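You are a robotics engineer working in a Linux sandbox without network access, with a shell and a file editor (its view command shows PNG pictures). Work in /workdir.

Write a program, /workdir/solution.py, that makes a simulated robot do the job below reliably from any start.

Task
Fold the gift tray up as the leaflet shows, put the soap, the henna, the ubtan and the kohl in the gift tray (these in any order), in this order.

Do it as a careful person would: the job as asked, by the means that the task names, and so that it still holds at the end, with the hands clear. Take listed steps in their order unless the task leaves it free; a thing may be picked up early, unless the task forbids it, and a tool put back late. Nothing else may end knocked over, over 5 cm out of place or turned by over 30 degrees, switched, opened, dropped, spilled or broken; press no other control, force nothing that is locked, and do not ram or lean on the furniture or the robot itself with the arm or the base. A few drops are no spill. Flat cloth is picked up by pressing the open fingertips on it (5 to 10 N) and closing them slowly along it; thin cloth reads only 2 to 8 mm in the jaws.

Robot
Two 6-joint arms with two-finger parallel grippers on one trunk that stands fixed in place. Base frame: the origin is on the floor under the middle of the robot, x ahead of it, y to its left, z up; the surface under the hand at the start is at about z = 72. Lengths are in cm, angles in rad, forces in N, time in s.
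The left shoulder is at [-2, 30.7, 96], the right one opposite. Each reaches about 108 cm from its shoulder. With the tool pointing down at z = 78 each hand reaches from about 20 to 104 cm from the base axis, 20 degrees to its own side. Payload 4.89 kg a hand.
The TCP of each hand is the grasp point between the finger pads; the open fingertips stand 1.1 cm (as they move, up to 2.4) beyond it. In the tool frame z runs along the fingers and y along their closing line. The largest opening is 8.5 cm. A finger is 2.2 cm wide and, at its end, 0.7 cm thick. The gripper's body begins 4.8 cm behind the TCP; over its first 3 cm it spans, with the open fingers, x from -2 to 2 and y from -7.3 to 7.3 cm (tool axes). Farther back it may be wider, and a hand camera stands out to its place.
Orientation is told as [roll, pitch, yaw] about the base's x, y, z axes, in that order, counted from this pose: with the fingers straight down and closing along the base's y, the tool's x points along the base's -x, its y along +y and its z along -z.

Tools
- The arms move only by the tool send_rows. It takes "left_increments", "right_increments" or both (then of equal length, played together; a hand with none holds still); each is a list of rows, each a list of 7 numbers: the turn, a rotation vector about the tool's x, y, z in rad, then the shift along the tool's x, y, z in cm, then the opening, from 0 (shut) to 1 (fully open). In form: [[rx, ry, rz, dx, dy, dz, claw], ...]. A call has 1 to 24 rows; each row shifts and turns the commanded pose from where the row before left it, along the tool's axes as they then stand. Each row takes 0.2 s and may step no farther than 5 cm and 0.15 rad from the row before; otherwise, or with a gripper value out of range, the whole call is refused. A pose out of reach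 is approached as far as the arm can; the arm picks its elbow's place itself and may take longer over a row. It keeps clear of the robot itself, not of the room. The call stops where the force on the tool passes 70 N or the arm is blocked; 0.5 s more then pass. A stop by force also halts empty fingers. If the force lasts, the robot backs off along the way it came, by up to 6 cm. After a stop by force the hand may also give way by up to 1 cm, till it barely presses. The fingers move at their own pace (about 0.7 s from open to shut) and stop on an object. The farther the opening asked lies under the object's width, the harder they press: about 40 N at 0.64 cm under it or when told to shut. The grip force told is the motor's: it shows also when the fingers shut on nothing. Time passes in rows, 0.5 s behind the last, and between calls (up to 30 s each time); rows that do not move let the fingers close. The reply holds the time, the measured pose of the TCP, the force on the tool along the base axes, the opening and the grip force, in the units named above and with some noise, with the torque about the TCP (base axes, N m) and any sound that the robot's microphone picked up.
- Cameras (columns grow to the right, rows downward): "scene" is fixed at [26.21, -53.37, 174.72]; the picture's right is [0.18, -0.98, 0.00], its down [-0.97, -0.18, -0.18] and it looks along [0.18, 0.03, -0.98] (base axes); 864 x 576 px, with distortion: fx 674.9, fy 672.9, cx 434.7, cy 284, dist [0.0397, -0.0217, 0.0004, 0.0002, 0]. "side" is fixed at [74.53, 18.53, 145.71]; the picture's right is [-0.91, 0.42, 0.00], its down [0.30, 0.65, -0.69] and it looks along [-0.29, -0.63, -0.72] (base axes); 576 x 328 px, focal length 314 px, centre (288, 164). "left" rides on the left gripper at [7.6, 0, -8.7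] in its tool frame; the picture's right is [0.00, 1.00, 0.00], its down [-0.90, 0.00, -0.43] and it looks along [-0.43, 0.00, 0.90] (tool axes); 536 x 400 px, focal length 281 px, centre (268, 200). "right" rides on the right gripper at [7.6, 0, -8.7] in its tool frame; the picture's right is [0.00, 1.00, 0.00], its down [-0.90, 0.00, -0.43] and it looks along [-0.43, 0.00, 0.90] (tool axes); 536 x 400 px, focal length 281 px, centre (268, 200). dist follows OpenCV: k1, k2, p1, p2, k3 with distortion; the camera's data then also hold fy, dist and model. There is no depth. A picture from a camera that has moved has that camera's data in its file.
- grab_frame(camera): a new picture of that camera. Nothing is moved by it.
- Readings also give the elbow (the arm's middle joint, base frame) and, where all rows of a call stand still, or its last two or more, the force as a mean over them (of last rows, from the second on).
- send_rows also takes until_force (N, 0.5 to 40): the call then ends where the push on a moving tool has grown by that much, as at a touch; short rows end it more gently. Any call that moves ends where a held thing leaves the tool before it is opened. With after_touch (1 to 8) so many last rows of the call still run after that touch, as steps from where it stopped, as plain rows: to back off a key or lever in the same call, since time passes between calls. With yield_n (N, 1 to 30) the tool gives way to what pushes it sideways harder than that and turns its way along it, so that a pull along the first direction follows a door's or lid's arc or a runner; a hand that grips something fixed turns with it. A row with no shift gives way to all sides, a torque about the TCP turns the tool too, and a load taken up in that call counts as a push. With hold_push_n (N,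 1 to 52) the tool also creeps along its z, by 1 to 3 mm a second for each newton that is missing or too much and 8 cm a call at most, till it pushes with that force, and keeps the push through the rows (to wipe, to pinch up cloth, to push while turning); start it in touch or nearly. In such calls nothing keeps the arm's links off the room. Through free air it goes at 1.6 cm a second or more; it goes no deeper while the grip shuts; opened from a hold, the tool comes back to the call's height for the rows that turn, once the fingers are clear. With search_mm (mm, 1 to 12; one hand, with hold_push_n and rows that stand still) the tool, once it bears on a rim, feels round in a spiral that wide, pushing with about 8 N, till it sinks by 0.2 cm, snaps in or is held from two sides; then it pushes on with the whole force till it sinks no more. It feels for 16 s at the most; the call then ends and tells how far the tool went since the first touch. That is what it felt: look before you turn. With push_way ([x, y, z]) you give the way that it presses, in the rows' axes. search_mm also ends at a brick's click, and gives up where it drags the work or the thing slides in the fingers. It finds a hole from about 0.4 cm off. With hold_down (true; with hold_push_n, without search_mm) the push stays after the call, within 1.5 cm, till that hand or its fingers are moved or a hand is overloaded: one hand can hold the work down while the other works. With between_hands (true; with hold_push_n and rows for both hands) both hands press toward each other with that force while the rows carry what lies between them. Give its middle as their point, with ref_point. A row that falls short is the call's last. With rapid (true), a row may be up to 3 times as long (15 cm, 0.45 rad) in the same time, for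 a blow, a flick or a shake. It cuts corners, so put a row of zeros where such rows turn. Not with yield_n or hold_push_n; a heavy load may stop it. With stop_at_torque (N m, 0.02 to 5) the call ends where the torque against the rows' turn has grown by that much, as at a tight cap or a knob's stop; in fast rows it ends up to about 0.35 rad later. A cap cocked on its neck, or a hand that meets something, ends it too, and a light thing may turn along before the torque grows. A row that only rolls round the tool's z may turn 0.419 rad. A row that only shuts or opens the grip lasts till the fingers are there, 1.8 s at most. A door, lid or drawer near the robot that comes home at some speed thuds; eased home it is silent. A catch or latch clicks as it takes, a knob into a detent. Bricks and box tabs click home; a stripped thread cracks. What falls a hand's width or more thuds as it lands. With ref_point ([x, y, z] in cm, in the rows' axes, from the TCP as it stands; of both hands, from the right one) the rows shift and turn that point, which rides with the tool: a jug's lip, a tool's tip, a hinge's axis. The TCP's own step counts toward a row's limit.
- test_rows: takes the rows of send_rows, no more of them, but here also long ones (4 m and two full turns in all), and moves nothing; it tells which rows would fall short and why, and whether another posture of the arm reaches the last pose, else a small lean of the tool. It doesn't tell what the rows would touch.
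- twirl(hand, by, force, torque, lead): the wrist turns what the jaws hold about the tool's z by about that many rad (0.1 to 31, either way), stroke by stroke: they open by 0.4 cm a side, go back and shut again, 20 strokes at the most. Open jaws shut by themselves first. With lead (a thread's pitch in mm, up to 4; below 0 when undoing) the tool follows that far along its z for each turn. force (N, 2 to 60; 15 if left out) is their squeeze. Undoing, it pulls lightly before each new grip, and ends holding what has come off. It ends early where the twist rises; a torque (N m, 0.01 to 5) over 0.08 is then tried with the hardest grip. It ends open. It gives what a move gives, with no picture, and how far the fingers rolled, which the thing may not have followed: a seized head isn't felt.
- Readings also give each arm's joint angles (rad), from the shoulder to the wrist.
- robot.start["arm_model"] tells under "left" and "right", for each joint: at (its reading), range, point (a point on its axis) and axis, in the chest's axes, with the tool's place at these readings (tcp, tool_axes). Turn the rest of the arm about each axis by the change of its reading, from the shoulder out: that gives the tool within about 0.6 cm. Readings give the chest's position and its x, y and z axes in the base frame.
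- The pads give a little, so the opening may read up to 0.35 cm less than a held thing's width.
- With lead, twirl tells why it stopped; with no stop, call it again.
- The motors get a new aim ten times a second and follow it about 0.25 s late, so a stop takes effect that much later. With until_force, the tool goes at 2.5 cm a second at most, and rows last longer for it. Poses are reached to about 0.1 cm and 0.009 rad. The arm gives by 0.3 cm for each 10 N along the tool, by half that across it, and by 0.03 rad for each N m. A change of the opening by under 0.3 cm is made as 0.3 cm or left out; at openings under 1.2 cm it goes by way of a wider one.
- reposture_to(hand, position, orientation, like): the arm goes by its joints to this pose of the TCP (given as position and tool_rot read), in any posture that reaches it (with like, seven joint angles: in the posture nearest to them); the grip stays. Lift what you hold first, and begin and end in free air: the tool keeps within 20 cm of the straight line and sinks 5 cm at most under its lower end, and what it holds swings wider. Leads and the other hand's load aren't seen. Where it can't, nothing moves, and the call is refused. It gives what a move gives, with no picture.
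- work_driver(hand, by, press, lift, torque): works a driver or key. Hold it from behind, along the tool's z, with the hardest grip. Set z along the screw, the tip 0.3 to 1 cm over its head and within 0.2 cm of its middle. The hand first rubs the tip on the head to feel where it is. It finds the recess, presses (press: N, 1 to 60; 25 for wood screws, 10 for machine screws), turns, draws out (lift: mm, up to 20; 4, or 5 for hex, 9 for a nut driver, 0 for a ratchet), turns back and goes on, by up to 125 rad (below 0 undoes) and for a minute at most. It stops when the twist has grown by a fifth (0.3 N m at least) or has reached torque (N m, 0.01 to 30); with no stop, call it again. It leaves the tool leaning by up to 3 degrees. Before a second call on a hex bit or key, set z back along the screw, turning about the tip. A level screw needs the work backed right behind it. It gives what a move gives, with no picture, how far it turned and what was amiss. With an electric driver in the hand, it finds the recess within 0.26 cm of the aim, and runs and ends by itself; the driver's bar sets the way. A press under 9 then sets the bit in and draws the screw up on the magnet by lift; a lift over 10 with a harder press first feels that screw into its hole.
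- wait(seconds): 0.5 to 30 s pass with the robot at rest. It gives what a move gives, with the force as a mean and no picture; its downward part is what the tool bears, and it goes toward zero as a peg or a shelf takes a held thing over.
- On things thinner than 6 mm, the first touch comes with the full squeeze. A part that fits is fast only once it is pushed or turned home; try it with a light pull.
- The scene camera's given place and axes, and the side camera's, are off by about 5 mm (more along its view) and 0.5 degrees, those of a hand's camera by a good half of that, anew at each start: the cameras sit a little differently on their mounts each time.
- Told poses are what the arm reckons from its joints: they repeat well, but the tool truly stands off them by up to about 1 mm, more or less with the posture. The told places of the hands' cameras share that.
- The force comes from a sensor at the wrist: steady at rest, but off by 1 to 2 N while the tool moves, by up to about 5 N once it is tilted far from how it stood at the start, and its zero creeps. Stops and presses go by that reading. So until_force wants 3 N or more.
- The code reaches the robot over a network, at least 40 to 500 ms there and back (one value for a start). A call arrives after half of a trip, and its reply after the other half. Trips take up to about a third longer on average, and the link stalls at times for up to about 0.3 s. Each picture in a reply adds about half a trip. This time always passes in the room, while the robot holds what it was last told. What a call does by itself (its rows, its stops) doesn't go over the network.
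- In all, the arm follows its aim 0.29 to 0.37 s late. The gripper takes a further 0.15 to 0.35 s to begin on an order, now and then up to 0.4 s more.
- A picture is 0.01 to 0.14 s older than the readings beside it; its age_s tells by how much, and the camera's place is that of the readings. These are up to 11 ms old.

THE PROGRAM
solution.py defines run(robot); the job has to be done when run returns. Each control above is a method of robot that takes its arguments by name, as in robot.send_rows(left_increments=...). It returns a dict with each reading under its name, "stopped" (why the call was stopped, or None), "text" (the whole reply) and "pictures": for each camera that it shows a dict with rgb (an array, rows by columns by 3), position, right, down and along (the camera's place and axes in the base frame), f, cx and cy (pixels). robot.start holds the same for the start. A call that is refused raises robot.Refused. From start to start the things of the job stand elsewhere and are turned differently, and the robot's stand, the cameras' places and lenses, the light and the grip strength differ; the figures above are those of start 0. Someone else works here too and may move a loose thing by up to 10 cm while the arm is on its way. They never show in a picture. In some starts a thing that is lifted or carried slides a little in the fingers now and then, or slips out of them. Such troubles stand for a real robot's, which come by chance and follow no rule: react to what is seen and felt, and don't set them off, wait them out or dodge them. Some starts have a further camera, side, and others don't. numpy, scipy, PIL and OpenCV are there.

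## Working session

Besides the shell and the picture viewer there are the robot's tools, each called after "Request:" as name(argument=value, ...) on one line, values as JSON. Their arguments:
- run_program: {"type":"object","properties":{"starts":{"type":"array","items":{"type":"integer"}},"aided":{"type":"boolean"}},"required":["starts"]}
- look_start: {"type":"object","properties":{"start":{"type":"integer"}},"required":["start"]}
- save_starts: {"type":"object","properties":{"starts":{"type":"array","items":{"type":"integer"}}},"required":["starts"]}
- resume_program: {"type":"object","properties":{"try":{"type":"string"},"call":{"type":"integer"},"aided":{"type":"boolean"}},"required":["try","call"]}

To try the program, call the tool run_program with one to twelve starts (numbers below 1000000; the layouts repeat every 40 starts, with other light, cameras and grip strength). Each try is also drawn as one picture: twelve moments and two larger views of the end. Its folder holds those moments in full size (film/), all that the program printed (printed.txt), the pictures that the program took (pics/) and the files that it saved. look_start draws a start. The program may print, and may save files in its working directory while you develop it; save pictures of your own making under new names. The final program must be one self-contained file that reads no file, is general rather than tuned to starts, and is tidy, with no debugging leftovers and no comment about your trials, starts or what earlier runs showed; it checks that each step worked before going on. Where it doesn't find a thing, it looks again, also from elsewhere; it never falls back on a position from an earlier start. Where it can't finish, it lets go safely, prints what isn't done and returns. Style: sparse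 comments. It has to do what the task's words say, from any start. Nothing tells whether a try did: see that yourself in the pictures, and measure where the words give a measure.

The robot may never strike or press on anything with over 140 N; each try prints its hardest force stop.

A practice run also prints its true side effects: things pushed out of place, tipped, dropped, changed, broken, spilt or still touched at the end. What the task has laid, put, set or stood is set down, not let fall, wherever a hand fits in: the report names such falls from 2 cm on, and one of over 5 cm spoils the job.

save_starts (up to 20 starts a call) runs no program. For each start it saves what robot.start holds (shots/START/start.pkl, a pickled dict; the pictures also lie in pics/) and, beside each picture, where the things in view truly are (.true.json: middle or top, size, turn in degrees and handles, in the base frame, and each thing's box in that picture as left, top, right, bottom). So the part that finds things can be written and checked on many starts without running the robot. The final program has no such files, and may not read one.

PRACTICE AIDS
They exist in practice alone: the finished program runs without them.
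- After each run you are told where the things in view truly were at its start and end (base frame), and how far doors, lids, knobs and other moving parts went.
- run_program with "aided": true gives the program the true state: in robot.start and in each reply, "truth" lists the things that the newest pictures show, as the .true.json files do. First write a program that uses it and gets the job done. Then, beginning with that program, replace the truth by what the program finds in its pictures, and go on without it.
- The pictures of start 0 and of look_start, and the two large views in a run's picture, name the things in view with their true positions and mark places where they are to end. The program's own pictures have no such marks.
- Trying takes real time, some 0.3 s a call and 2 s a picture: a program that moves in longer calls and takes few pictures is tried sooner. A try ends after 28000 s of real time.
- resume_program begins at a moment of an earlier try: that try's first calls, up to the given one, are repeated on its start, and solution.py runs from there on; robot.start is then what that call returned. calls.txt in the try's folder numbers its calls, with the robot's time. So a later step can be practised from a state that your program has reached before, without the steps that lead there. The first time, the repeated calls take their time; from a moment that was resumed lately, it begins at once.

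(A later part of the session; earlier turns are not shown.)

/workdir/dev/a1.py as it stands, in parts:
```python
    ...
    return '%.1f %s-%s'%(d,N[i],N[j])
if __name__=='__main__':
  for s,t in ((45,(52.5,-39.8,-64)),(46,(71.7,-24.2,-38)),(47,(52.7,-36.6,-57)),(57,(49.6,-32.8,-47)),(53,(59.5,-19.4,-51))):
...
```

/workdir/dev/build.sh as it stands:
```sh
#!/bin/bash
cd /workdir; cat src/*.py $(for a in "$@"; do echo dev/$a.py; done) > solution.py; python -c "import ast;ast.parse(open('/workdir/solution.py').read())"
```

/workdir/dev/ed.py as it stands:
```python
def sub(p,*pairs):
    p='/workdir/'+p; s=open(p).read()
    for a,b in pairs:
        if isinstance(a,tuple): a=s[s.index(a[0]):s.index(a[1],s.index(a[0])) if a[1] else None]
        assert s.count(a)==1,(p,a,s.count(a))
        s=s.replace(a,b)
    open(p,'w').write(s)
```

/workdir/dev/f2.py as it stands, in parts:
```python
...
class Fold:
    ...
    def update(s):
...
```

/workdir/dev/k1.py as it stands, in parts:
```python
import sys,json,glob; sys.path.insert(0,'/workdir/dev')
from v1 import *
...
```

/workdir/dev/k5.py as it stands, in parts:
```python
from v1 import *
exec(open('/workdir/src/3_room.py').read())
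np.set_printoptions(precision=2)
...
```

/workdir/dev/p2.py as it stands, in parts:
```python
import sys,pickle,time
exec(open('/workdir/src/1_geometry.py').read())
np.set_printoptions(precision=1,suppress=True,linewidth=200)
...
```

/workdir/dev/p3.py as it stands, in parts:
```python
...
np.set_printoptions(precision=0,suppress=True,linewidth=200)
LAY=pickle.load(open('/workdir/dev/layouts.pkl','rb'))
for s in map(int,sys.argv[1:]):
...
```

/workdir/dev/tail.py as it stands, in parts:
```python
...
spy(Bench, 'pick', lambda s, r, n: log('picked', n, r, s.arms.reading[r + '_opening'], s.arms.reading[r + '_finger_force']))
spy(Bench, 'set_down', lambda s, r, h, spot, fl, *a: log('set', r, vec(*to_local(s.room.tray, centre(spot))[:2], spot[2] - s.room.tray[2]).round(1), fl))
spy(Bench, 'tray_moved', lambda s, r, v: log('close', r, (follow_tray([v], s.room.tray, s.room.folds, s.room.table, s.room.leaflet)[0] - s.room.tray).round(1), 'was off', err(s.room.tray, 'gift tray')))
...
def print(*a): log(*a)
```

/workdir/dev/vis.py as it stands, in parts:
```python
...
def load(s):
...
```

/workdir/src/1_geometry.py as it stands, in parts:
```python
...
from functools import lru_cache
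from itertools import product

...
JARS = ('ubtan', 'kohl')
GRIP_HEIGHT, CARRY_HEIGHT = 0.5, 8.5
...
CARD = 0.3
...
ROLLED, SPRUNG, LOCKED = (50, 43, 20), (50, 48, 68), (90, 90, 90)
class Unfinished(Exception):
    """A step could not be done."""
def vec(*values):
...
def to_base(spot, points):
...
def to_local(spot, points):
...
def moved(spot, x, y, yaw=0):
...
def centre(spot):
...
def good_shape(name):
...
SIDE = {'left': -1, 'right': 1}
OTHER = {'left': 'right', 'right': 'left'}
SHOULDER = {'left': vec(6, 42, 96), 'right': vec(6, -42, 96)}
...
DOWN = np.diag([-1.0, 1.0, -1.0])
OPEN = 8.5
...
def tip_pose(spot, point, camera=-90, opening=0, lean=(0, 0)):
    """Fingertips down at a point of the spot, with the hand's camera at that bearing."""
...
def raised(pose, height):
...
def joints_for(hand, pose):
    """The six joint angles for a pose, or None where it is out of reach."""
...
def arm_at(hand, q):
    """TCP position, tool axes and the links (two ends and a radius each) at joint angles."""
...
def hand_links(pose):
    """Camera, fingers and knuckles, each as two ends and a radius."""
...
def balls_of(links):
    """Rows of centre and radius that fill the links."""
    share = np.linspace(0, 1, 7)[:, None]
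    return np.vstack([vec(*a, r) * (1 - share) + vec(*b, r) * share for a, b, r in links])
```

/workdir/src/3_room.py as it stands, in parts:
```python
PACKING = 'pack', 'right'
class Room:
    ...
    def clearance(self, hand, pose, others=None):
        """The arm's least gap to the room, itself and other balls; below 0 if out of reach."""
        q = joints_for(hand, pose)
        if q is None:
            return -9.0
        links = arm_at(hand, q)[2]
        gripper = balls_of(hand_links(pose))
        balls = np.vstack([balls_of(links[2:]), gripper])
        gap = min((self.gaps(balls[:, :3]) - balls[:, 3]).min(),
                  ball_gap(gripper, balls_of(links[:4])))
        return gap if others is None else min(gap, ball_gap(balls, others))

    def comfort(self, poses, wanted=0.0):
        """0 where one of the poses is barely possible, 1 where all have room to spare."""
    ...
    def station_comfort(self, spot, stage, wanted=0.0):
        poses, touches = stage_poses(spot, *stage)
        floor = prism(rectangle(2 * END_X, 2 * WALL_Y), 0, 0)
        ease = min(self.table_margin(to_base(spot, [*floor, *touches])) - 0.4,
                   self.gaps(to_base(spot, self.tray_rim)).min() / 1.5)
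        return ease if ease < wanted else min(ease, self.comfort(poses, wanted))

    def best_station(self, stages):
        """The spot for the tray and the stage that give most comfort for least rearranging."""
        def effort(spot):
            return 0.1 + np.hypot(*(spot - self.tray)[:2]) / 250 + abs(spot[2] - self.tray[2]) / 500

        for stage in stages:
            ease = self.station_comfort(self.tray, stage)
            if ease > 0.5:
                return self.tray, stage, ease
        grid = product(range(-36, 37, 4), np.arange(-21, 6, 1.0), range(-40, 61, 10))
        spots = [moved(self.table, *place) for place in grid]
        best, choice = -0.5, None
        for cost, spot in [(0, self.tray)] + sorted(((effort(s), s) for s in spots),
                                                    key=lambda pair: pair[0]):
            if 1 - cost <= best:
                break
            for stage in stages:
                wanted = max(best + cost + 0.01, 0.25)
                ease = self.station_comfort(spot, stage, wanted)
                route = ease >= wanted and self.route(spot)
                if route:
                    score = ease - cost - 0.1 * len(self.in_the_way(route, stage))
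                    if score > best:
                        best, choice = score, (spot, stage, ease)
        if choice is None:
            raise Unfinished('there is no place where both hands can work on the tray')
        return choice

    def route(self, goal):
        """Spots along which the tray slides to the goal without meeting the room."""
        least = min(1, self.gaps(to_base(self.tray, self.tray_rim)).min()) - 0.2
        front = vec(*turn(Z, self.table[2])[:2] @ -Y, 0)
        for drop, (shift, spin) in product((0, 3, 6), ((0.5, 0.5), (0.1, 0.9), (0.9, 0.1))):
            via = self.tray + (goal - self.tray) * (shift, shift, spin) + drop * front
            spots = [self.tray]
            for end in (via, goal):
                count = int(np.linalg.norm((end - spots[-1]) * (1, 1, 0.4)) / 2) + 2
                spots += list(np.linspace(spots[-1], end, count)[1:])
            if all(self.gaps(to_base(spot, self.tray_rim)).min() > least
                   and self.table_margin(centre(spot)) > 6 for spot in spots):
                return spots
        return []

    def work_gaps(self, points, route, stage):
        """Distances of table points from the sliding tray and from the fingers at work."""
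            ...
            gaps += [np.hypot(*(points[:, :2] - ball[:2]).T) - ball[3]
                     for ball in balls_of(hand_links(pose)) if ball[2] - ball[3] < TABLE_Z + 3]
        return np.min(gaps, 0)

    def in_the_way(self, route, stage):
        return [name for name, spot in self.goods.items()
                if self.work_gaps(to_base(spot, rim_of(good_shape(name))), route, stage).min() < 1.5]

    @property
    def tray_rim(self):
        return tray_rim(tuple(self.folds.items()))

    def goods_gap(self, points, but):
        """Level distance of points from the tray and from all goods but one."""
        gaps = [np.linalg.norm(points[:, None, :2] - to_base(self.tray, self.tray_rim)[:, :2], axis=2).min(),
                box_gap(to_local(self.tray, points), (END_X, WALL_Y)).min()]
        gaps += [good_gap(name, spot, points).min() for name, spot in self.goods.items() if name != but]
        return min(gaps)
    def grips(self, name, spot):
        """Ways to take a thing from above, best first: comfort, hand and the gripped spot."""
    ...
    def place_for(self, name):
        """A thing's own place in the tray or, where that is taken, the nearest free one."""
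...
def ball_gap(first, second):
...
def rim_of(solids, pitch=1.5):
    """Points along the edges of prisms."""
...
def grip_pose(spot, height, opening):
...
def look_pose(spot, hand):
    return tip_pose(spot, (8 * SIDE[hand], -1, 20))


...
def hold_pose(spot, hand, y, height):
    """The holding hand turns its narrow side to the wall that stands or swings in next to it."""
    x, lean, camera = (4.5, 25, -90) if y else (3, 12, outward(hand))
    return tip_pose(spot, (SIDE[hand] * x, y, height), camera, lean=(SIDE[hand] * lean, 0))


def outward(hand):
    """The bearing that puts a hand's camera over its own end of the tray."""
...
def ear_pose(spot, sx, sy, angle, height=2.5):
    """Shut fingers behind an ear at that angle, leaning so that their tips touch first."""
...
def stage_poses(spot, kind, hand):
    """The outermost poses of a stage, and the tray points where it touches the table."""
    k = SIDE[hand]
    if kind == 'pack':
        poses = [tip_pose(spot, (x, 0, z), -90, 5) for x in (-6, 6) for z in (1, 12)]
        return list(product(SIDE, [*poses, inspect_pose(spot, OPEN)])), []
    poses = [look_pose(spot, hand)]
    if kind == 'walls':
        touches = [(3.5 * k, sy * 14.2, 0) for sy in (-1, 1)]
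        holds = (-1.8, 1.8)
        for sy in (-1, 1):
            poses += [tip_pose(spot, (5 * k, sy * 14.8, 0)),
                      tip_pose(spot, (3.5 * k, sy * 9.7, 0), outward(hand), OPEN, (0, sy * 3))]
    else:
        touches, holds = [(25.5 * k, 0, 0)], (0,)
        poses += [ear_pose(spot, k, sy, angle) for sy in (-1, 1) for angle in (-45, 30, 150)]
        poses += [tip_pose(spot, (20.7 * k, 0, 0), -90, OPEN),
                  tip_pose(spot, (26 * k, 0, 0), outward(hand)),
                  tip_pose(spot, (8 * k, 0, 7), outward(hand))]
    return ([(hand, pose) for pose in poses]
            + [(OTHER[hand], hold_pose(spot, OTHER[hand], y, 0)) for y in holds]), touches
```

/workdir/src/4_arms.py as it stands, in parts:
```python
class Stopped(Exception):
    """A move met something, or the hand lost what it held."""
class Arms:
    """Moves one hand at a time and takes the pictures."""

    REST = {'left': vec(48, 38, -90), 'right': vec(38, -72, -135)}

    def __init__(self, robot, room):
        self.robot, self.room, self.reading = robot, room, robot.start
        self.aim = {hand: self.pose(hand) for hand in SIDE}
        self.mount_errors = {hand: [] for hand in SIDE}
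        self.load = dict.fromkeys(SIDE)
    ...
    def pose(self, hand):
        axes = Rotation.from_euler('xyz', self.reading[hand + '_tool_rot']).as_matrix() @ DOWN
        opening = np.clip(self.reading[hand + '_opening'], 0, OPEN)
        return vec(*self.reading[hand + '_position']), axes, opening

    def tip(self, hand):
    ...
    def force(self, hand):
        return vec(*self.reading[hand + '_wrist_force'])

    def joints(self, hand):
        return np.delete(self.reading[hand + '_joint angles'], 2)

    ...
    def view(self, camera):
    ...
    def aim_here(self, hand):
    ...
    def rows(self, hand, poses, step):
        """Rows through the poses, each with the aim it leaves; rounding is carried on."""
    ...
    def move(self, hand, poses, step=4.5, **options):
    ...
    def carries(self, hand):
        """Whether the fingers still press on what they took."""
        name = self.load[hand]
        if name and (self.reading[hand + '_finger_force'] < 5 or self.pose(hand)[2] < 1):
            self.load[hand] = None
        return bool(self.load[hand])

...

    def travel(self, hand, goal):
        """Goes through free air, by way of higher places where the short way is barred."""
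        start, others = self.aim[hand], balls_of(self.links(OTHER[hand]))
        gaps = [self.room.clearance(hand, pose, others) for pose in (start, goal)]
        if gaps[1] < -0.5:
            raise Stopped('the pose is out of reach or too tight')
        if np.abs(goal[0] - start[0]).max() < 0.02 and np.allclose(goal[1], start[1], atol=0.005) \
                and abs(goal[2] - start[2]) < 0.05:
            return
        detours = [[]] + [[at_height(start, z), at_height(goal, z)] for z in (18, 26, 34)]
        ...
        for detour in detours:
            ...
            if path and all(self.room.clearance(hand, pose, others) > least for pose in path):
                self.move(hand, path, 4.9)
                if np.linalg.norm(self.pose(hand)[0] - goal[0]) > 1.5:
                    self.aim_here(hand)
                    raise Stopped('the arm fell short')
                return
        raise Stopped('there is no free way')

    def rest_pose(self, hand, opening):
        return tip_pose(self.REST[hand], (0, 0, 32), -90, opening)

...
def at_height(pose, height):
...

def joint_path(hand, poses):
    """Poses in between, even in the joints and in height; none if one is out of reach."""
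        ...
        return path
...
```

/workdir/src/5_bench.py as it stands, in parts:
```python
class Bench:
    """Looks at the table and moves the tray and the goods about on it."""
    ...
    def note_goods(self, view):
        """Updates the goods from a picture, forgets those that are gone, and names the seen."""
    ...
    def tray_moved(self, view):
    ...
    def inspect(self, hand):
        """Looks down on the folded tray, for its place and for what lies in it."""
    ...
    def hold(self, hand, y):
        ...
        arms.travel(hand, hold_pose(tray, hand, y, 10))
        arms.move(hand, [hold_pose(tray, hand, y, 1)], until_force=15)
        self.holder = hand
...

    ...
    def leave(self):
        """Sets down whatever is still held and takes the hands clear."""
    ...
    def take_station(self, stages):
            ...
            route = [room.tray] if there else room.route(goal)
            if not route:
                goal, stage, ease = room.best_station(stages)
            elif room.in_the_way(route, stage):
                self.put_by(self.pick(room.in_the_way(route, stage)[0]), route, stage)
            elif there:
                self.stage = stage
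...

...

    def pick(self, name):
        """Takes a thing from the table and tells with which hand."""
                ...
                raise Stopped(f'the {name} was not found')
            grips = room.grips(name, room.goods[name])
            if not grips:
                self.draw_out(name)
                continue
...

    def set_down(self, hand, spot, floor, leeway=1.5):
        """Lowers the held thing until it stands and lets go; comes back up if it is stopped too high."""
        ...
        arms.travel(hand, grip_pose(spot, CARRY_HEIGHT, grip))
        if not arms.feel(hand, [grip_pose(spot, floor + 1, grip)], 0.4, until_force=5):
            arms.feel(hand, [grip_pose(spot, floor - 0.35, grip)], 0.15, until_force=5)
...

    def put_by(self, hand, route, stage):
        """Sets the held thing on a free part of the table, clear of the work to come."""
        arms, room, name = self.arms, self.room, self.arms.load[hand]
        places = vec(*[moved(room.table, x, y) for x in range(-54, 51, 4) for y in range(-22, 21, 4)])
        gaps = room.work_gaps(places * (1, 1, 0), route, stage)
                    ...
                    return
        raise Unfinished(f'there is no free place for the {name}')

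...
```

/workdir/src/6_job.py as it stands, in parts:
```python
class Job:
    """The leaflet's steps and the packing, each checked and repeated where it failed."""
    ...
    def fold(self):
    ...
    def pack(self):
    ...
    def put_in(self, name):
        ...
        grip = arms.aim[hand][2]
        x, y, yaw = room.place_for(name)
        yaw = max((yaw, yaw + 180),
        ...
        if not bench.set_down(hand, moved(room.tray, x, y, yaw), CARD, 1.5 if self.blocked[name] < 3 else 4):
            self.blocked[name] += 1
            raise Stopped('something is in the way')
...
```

```bash
cd /workdir && cat > /tmp/e.py <<'E'
import sys; sys.path.insert(0,'/workdir/dev')
from ed import sub
sub('src/1_geometry.py',
('''for a, b, r in links])
''','''for a, b, r in links])


def body_of(hand, pose, q=None):
    """Balls for the whole arm and its hand, without the margin that the links carry."""
    links = arm_at(hand, joints_for(hand, pose) if q is None else q)[2]
    return np.vstack([balls_of(links) - (0, 0, 0, 0.7), balls_of(hand_links(pose))])
'''))
sub('src/3_room.py',
("min(gap, ball_gap(balls, others))","min(gap, ball_gap(body_of(hand, pose, q), others))"),
("""        return ease if ease < wanted else min(ease, self.comfort(poses, wanted))
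""","""        if ease >= wanted:
            ease = min(ease, self.comfort(poses, wanted))
        if ease >= wanted and stage != PACKING:
            bodies = [np.vstack([body_of(*each) for each in poses if each[0] == hand]) for hand in SIDE]
            ease = min(ease, (ball_gap(*bodies) - 0.5) / 2.5)
        return ease
"""),
("""                    score = ease - cost - 0.1 * len(self.in_the_way(route, stage))
                    if score > best:
""","""                    names = self.in_the_way(route, stage)
                    score = ease - cost - 0.1 * len(names)
                    if score > best and all(self.clearing_hands(name, route, stage) for name in names):
"""),
("""                count = int(np.linalg.norm((end - spots[-1]) * (1, 1, 0.4)) / 2) + 2
                spots += list(np.linspace(spots[-1], end, count)[1:])
""","""                length, angle = np.hypot(*(end - spots[-1])[:2]), abs(end[2] - spots[-1][2])
                count = 2 * int(max(length / 4, angle / 6)) + 2
                leg = np.linspace(spots[-1], end, count + 1)[1:]
                # Two fingertips turn the tray only while it slides, so a tight turn zigzags.
                leg[::2] += front * max(0.45 * angle - length, 0) / count
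                spots += list(leg)
"""),
("""    @property
    def tray_rim""",'''    def free_places(self, name, hand, route, stage, near):
        """Spots where a hand can leave a thing clear of the work to come, best first."""
        places = vec(*[moved(self.table, x, y) for x in range(-56, 53, 3) for y in range(-24, 22, 3)])
        gaps = self.work_gaps(places * (1, 1, 0), route, stage)
        places, gaps = places[gaps > 7], gaps[gaps > 7]
        merit = 3 * np.minimum(gaps, 25) - np.hypot(*(places - near)[:, :2].T)
        rim = rim_of(good_shape(name))
        for wanted, place, yaw in product((0.6, 0.35), places[np.argsort(-merit)], (-90, -45, -135)):
            spot = place + (0, 0, yaw)
            if (self.comfort([(hand, grip_pose(spot, z, OPEN)) for z in (0, 11)], wanted) >= wanted
                    and self.goods_gap(to_base(spot, rim), name) > 3.5):
                yield spot

    def clearing_hands(self, name, route, stage):
        """The hands that can take a thing out of the way and have places to spare for it."""
        spot = self.goods[name]
        hands = {hand for _, hand, _ in self.grips(name, spot)} or SIDE
        return [hand for hand in hands
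                if list(islice(self.free_places(name, hand, route, stage, spot), 30, 31))]

    @property
    def tray_rim'''),
("(8 * SIDE[hand], -1, 20)","(10 * SIDE[hand], -1, 20)"),
("(3, 12, outward(hand))","(4, 14, outward(hand))"),
(("    poses = [look_pose(spot, hand)]",None),'''    if kind == 'walls':
        touches, holds = [(3.5 * k, sy * 14.2, 0) for sy in (-1, 1)], (-1.8, 1.8)
        poses = [tip_pose(spot, (5 * k, sy * 14.8, 0)) for sy in (-1, 1)]
        poses += [tip_pose(spot, (3.5 * k, sy * 9.7, 0), outward(hand), OPEN, (0, sy * 3))
                  for sy in (-1, 1)]
    else:
        touches, holds = [(25.5 * k, 0, 0)], (0,)
        poses = [ear_pose(spot, k, sy, angle) for sy in (-1, 1) for angle in (-45, 30, 150)]
        poses += [tip_pose(spot, (20.7 * k, 0, 0), -90, OPEN),
                  tip_pose(spot, (26 * k, 0, 2), outward(hand)),
                  tip_pose(spot, (8.5 * k, 0, 2), outward(hand))]
    poses += [raised(pose, 10) for pose in poses] + [look_pose(spot, hand)]
    return ([(hand, pose) for pose in poses]
            + [(OTHER[hand], hold_pose(spot, OTHER[hand], y, 0)) for y in holds]), touches


'''))
sub('src/1_geometry.py',("from itertools import product","from itertools import islice, product"))
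sub('src/4_arms.py',
("start, others = self.aim[hand], balls_of(self.links(OTHER[hand]))","start, other = self.aim[hand], OTHER[hand]\n        others = body_of(other, self.pose(other), self.joints(other))"),
("""< 0.02 and np.allclose""","""< 0.3 and np.allclose"""),
("""                self.move(hand, path, 4.9)
                if np.linalg.norm(self.pose(hand)[0] - goal[0]) > 1.5:
                    self.aim_here(hand)
                    raise Stopped('the arm fell short')
""","""                self.move(hand, path + path[-1:] * 2, 4.9)
                self.aim[hand] = self.pose(hand)[0], *self.aim[hand][1:]
                if np.linalg.norm(self.pose(hand)[0] - goal[0]) > 1.5:
                    self.aim_here(hand)
                    raise Stopped('the arm fell short')
"""))
sub('src/5_bench.py',
("""            if not route:
                goal, stage, ease = room.best_station(stages)
            elif room.in_the_way(route, stage):
                self.put_by(self.pick(room.in_the_way(route, stage)[0]), route, stage)
""","""            names = route and room.in_the_way(route, stage)
            hands = names and room.clearing_hands(names[0], route, stage)
            if not route or names and not hands:
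                goal, stage, ease = room.best_station(stages)
            elif names:
                self.put_by(self.pick(names[0], hands), route, stage)
"""),
("def pick(self, name):","def pick(self, name, hands=SIDE):"),
("grips = room.grips(name, room.goods[name])\n","grips = [grip for grip in room.grips(name, room.goods[name]) if grip[1] in hands]\n"),
(("    def set_down","        if not arms.feel(hand, [grip_pose(spot, floor + 1"),'''    def set_down(self, hand, over, spot, floor, leeway=1.5):
        """Lowers the held thing until it stands and lets go; comes back up if it is stopped too high."""
        arms = self.arms
        grip = arms.aim[hand][2]
        way = [grip_pose(over, 6, grip), grip_pose(spot, 4, grip), grip_pose(spot, floor + 1, grip)]
'''),
("[grip_pose(spot, floor + 1, grip)], 0.4,","way, 0.4,"),
(("        places = vec(*[moved(room.table, x, y)","        raise Unfinished(f'there is no free place"),'''        for spot in room.free_places(name, hand, route, stage, arms.tip(hand)):
            arms.travel(hand, grip_pose(spot, CARRY_HEIGHT, arms.aim[hand][2]))
            self.note_goods(arms.view(hand))
            if (room.goods_gap(to_base(spot, rim_of(good_shape(name))), name) > 2.5
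                    and self.set_down(hand, spot, spot, 0)):
                room.goods[name] = spot
                return
'''))
sub('src/6_job.py',
(("        x, y, yaw = room.place_for(name)","            self.blocked[name] += 1"),'''        place = max((room.place_for(name) + (0, 0, flip) for flip in (0, 180)), key=lambda place:
                    room.comfort([(hand, grip_pose(moved(room.tray, *place), 0, grip))]))
        # It passes the rim nearer to the middle.
        over = place * (0.8, 0.8, 1)
        arms.travel(hand, grip_pose(moved(room.tray, *over), CARRY_HEIGHT, grip))
        if bench.tray_moved(arms.view(hand)):
            bench.inspect(hand)
            arms.travel(hand, grip_pose(moved(room.tray, *over), CARRY_HEIGHT, grip))
        # A thing that finds no way down to the floor in the end rests on the others.
        leeway = 1.5 if self.blocked[name] < 3 else 4
        if not bench.set_down(hand, moved(room.tray, *over), moved(room.tray, *place), CARD, leeway):
'''))
E
python /tmp/e.py
cat > dev/sim.py <<'E'
"""kinematic dry run of the whole job: sim.py first last  (n>=30: mixed layouts)"""
import sys,pickle,time,glob,traceback,builtins
src=''.join(open(f).read() for f in sorted(glob.glob('/workdir/src/*.py'))); open('/tmp/all.py','w').write(src)
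exec(compile(src,'/tmp/all.py','exec'))
np.set_printoptions(precision=0,suppress=True,linewidth=200)
LAY=pickle.load(open('/workdir/dev/layouts.pkl','rb'))
rel=lambda t,s:vec(*to_local(t,centre(s))[:2],s[2]-t[2])
def layout(n):
    if n<30: return LAY[n]
    g=np.random.default_rng(n); a,b=LAY[g.integers(30)],LAY[g.integers(30)]
    t=a[0]+(b[0]-a[0])*g.uniform(0,0.5)+g.normal(0,(1.5,1.5,2))
    f=lambda s:moved(t,*rel(a[0],s))
    return t,f(a[1]),f(a[2]),{k:f(s)+(0,0,g.uniform(0,180)*(k in JARS)) for k,s in a[3].items()}
class W: pass
def read(a):
    r={'text':'','stopped':None}
    for h in SIDE:
        p=a.aim[h]; q=joints_for(h,p)
        if q is None: W.bad.add('unreachable '+caller()); q=W.q[h]
        W.q[h]=q
        r.update({h+'_position':p[0],h+'_tool_rot':Rotation.from_matrix(p[1]@DOWN).as_euler('xyz'),h+'_opening':p[2],h+'_joint angles':np.insert(q,2,0),h+'_finger_force':17,h+'_wrist_force':vec(0,0,46)})
    a.reading=r
def caller(): return [x.name for x in traceback.extract_stack() if x.filename=='/tmp/all.py' and x.name not in('move','travel','lift','rest')][-1]
def feel(a,hand,poses,step=4.5,**o):
    others=body_of(OTHER[hand],a.aim[OTHER[hand]],W.q[OTHER[hand]])
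    for _,p in list(a.rows(hand,poses,4.9)):
        q=joints_for(hand,p)
        if q is None: W.bad.add('unreachable '+caller()); continue
        if abs(q-W.q[hand]).max()>1: W.bad.add('jump '+caller())
        W.q[hand]=q
        W.arm=min(W.arm,(ball_gap(body_of(hand,p,q),others),caller())); W.room=min(W.room,(a.room.clearance(hand,p),caller()))
    a.aim[hand]=poses[-1] if poses else a.aim[hand]; read(a); W.calls+=1
    if o.get('until_force')==3 and caller()=='prise': a.aim[hand]=raised(a.aim[hand],0.6); read(a); return True
    return False
Arms.feel=feel; Arms.wait=lambda a,s:None; Arms.view=lambda a,c:c
def force(a,h):
    f=sys._getframe(1)
    return f.f_locals['way']*12 if f.f_code.co_name=='prise' else vec(0,0,46)
Arms.force=force
find_table=lambda v:W.L[0]; find_leaflet=lambda *a:W.L[2]; find_blank=lambda *a:W.L[1] if W.job.room.tray is None else W.job.room.tray
follow_tray=lambda v,t,*a:(t,1); crease_angle=lambda *a:84; end_state=lambda *a:LOCKED; find_packed=lambda *a:dict(W.packed)
Bench.note_goods=lambda b,v:list(b.room.goods)
def wrap_(cls,n,f):
    g=getattr(cls,n)
    def w(s,*a):
        x=f(s,*a); r=g(s,*a); x and x(r); return r
    setattr(cls,n,w)
wrap_(Bench,'set_down',lambda s,h,o,sp,fl,*a:W.packed.update({s.arms.load[h]:rel(s.room.tray,sp)}) if fl else W.msg.append('by:'+s.arms.load[h][0]))
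wrap_(Bench,'draw_out',lambda s,n:W.msg.append('draw:'+n[0]))
wrap_(Room,'best_station',lambda s,st:lambda r:W.msg.append(r[1][0][0]+r[1][1][0]+'%.1f'%r[2]+('' if r[0] is s.tray else str((rel(s.table,r[0])-rel(s.table,s.tray)).round().astype(int).tolist()).replace(' ',''))))
oi=Stopped.__init__
def si(s,m): oi(s,m); W.bad.add(f'{m} in {caller()}')
Stopped.__init__=si
def one(n):
    W.L=layout(n); W.q={}; W.bad=set(); W.msg=[]; W.packed={}; W.arm=W.room=(99,''); W.calls=0; t=time.time()
    a=W(); a.aim={'left':(vec(47.36,-3.51,100.47),DOWN,8.5),'right':(vec(31.81,-78.98,97.36),DOWN,8.5)}; read(a)
    rb=W(); rb.start={**a.reading,'pictures':{'scene':0}}
    job=W.job=Job(rb); job.room.goods=dict(W.L[3])
    globals()['print']=lambda *a:W.bad.add(' '.join(map(str,a)).upper())
    try: job.fold(); job.pack()
    except Unfinished as e: print(e)
    job.bench.leave()
    if W.bad or W.arm[0]<1 or W.room[0]<0.3 or len(sys.argv)>3:
        builtins.print(n,' '.join(W.msg[:14]),'| arm %.1f %s'%W.arm,'room %.1f %s'%W.room,W.calls,'%.0fs'%(time.time()-t),sorted(W.bad),flush=True)
if __name__=='__main__':
    for n in range(int(sys.argv[1]),int(sys.argv[2])): one(n)
E
export OMP_NUM_THREADS=1 OPENBLAS_NUM_THREADS=1; timeout 500 python dev/sim.py 4 8 v; python - <<'E'
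import pickle,glob
for s in (0,1,2,3,4,5):
    d=pickle.load(open(f'/workdir/shots/{s}/start.pkl','rb')); print(d['left_position'],d['right_position'])
E
```

```text
4 wl1.0[-34,-1,-1] by:s by:h by:u el1.0 er0.9[-9,1,0] el1.0[4,0,0] pr1.0 by:h pr1.0 by:h pr1.0 by:h pr1.0 | arm 2.9 raise_wall room 2.4 pick 423 121s ['TROUBLE: THE HENNA DID NOT GO INTO THE TRAY', 'there is no free way in put_in']
5 wr0.8 er1.0[-6,0,2] el1.0[-8,0,0] by:s er1.0 pr1.0[-12,0,0] | arm 2.9 raise_wall room 2.8 raise_wall 202 16s []
6 wr1.0[-8,-2,7] er1.0[-4,-3,0] el0.8 el0.8 el0.8 el0.8 el0.8 el0.8 | arm 2.8 hold room 6.4 turn_ear 138 5s ['AN EAR IS NOT TURNED IN', 'there is no free way in turn_ear']
7 wr0.6 er0.9 el1.0[-6,0,2] er1.0 pr1.0[-12,-4,0] | arm 2.7 turn_ear room 2.1 raise_wall 184 4s []
[47.36, -3.51, 100.47] [31.81, -78.98, 97.36]
[46.79, -7.67, 104.87] [40.02, -48.59, 100.99]
[46.57, -8.98, 98.42] [46.39, -51.48, 96.94]
[64.97, 12.86, 103.29] [52.19, -39.58, 95.72]
[46.65, -8.51, 102.23] [38.01, -54.17, 106.02]
[46.78, -7.9, 98.2] [31.26, -78.49, 95.73]
```

```bash
cd /workdir && cat > /tmp/e.py <<'E'
import sys; sys.path.insert(0,'/workdir/dev')
from ed import sub
sub('src/4_arms.py',
(("    def travel(self","    def rest_pose"),'''    def free_path(self, hand, goal):
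        """The shortest of a few ways that has room to spare, else the widest of them."""
        start, other = self.aim[hand], OTHER[hand]
        others = body_of(other, self.pose(other), self.joints(other))

        def gap(poses):
            return min((self.room.clearance(hand, pose, others) for pose in poses), default=-9)

        detours = [[]] + [[at_height(start, a), at_height(goal, b)]
                          for a, b in ((18, 18), (26, 26), (34, 34), (0, 22), (22, 0))]
        detours += [[at_height(start, z), self.rest_pose(hand, goal[2]), at_height(goal, z)]
                    for z in (34, 14)]
        paths = [joint_path(hand, [start, *detour, goal]) for detour in detours]
        for path in paths:
            if gap(path) > max(min(4 if self.load[hand] else 2.5, gap([start, goal])) - 0.5, 0.5):
                return path
        path = max(paths, key=gap)
        if gap(path) < min(gap([start]) - 0.3, 0.2):
            raise Stopped('there is no free way')
        return path

    def travel(self, hand, goal):
        """Goes through free air and takes the place where the hand settles as its new aim."""
        if all(np.allclose(*pair, 0, near) for *pair, near in zip(goal, self.aim[hand], (0.3, 0.01, 0.05))):
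            return
        path = self.free_path(hand, goal)
        self.move(hand, path + path[-1:] * 2, 4.9)
        self.aim[hand] = self.pose(hand)[0], *self.aim[hand][1:]
        if np.linalg.norm(self.pose(hand)[0] - goal[0]) > 1.5:
            self.aim_here(hand)
            raise Stopped('the arm fell short')

'''))
sub('dev/sim.py',("a=W(); a.aim={'left':(vec(47.36,-3.51,100.47),DOWN,8.5),'right':(vec(31.81,-78.98,97.36),DOWN,8.5)}; read(a)",
"a=W(); d=pickle.load(open(f'/workdir/shots/{W.base}/start.pkl','rb')); a.aim={h:(vec(*d[h+'_position']),DOWN,8.5) for h in SIDE}; read(a)"),
("    if n<30: return LAY[n]","    W.base=n%30\n    if n<30: return LAY[n]"),("a,b=LAY[g.integers(30)],","a,b=LAY[n%30],"))
E
python /tmp/e.py
export OMP_NUM_THREADS=1 OPENBLAS_NUM_THREADS=1; (timeout 570 python dev/sim.py 0 15 > /tmp/s1 2>&1 &  timeout 570 python dev/sim.py 15 30 > /tmp/s2 2>&1; wait); cat /tmp/s1 /tmp/s2 | cut -c1-300
```

```text
2 wl1.0[-40,2,-7] by:s | arm 25.6 back_off room 2.0 set_down 29 18s ['A LONG WALL DOES NOT STAND', 'there is no free way in free_path']
19 wl1.0[-29,0,-1] by:s wl1.0[-29,0,-1] by:u el1.0 er0.7[-8,4,0] el1.0[4,0,0] pr1.0 | arm 2.9 raise_wall room 1.8 turn_ear 222 35s ['there is no free way in free_path']
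```

```bash
cd /workdir && cat > dev/sim2.py <<'E'
import sys; sys.argv=[0,0,0,'v']+sys.argv[1:]
exec(open('/workdir/dev/sim.py').read().split("if __name__")[0])
np.set_printoptions(precision=1)
fp=Arms.free_path; seen=set()
def f(a,h,g):
    try: return fp(a,h,g)
    except Stopped:
        c=caller()
        if (W.base,c) not in seen:
            seen.add((W.base,c)); o=body_of(OTHER[h],a.aim[OTHER[h]])
            builtins.print(c,h,a.aim[h][0],g[0],joints_for(h,g),'other',a.aim[OTHER[h]][0],vec(*[a.room.clearance(h,p,k) for p in (a.aim[h],g) for k in (None,o)]))
        raise
Arms.free_path=f
for n in sys.argv[4:]: one(int(n))
E
python dev/sim2.py 2 19
```

```text
pick right [73.4  9.8 83. ] [ 38. -72. 106.] [-1.1 -0.2  1.9  1.8  1.6 -0.3] other [ 48.   38.  105.1] [6.3 6.3 9.7 9.7]
overview right [73.4  9.8 89. ] [ 42.7 -43.5 105.1] [-0.4 -0.3  2.1  1.7  1.6 -0.4] other [ 48.   38.  105.1] [6.6 6.6 9.2 9.2]
2 wl1.0[-40,2,-7] by:s | arm 25.6 back_off room 2.0 set_down 29 18s ['A LONG WALL DOES NOT STAND', 'there is no free way in free_path']
pick right [76.1 -0.  83. ] [ 38. -72. 106.] [-1.1 -0.2  1.9  1.8  1.6 -0.3] other [ 48.   38.  105.1] [3.6 3.6 9.7 9.7]
19 wl1.0[-29,0,-1] by:s wl1.0[-29,0,-1] by:u el1.0 er0.7[-8,4,0] el1.0[4,0,0] pr1.0 | arm 2.9 raise_wall room 1.8 turn_ear 222 35s ['there is no free way in free_path']
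```

```bash
cd /workdir && cat > /tmp/e.py <<'E'
import sys; sys.path.insert(0,'/workdir/dev')
from ed import sub
sub('src/4_arms.py',
("""        detours += [[at_height(start, z), self.rest_pose(hand, goal[2]), at_height(goal, z)]
                    for z in (34, 14)]
""","""        for a, b in detours[1:4]:
            detours += [[a, drawn_in(hand, a), drawn_in(hand, b), b],
                        [a, self.rest_pose(hand, goal[2]), b]]
"""),
("def joint_path(",'''def drawn_in(hand, pose):
    out = (pose[0] - SHOULDER[hand]) * (1, 1, 0)
    return pose[0] + out * (50 / np.linalg.norm(out) - 1), *pose[1:]


def joint_path('''))
E
python /tmp/e.py; export OMP_NUM_THREADS=1 OPENBLAS_NUM_THREADS=1; python dev/sim2.py 2 19 | cut -c1-250; (timeout 480 python dev/sim.py 30 60 > /tmp/s1 2>&1 &  timeout 480 python dev/sim.py 60 90 > /tmp/s2 2>&1; echo $?; wait); cat /tmp/s1 /tmp/s2 | cut -c1-300
```

```text
2 wl1.0[-40,2,-7] by:s by:u el1.0 er0.8[-5,-1,18] el1.0[4,0,0] pr1.0 | arm 2.9 raise_wall room 2.0 set_down 219 27s []
19 wl1.0[-29,0,-1] by:s by:u el1.0 er0.7[-8,4,0] el1.0[4,0,0] pr1.0 | arm 2.9 raise_wall room 1.8 turn_ear 219 26s []
124
```

```bash
cd /workdir && sed -i "s/lambda s, r, h, spot, fl, \*a: log('set'/lambda s, r, h, o, spot, fl, *a: log('set'/" dev/tail.py && dev/build.sh tail && export OMP_NUM_THREADS=1 OPENBLAS_NUM_THREADS=1 && (nohup nice python dev/sim.py 90 170 > /tmp/s1 2>&1 &)
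```

```text
(no output)
```

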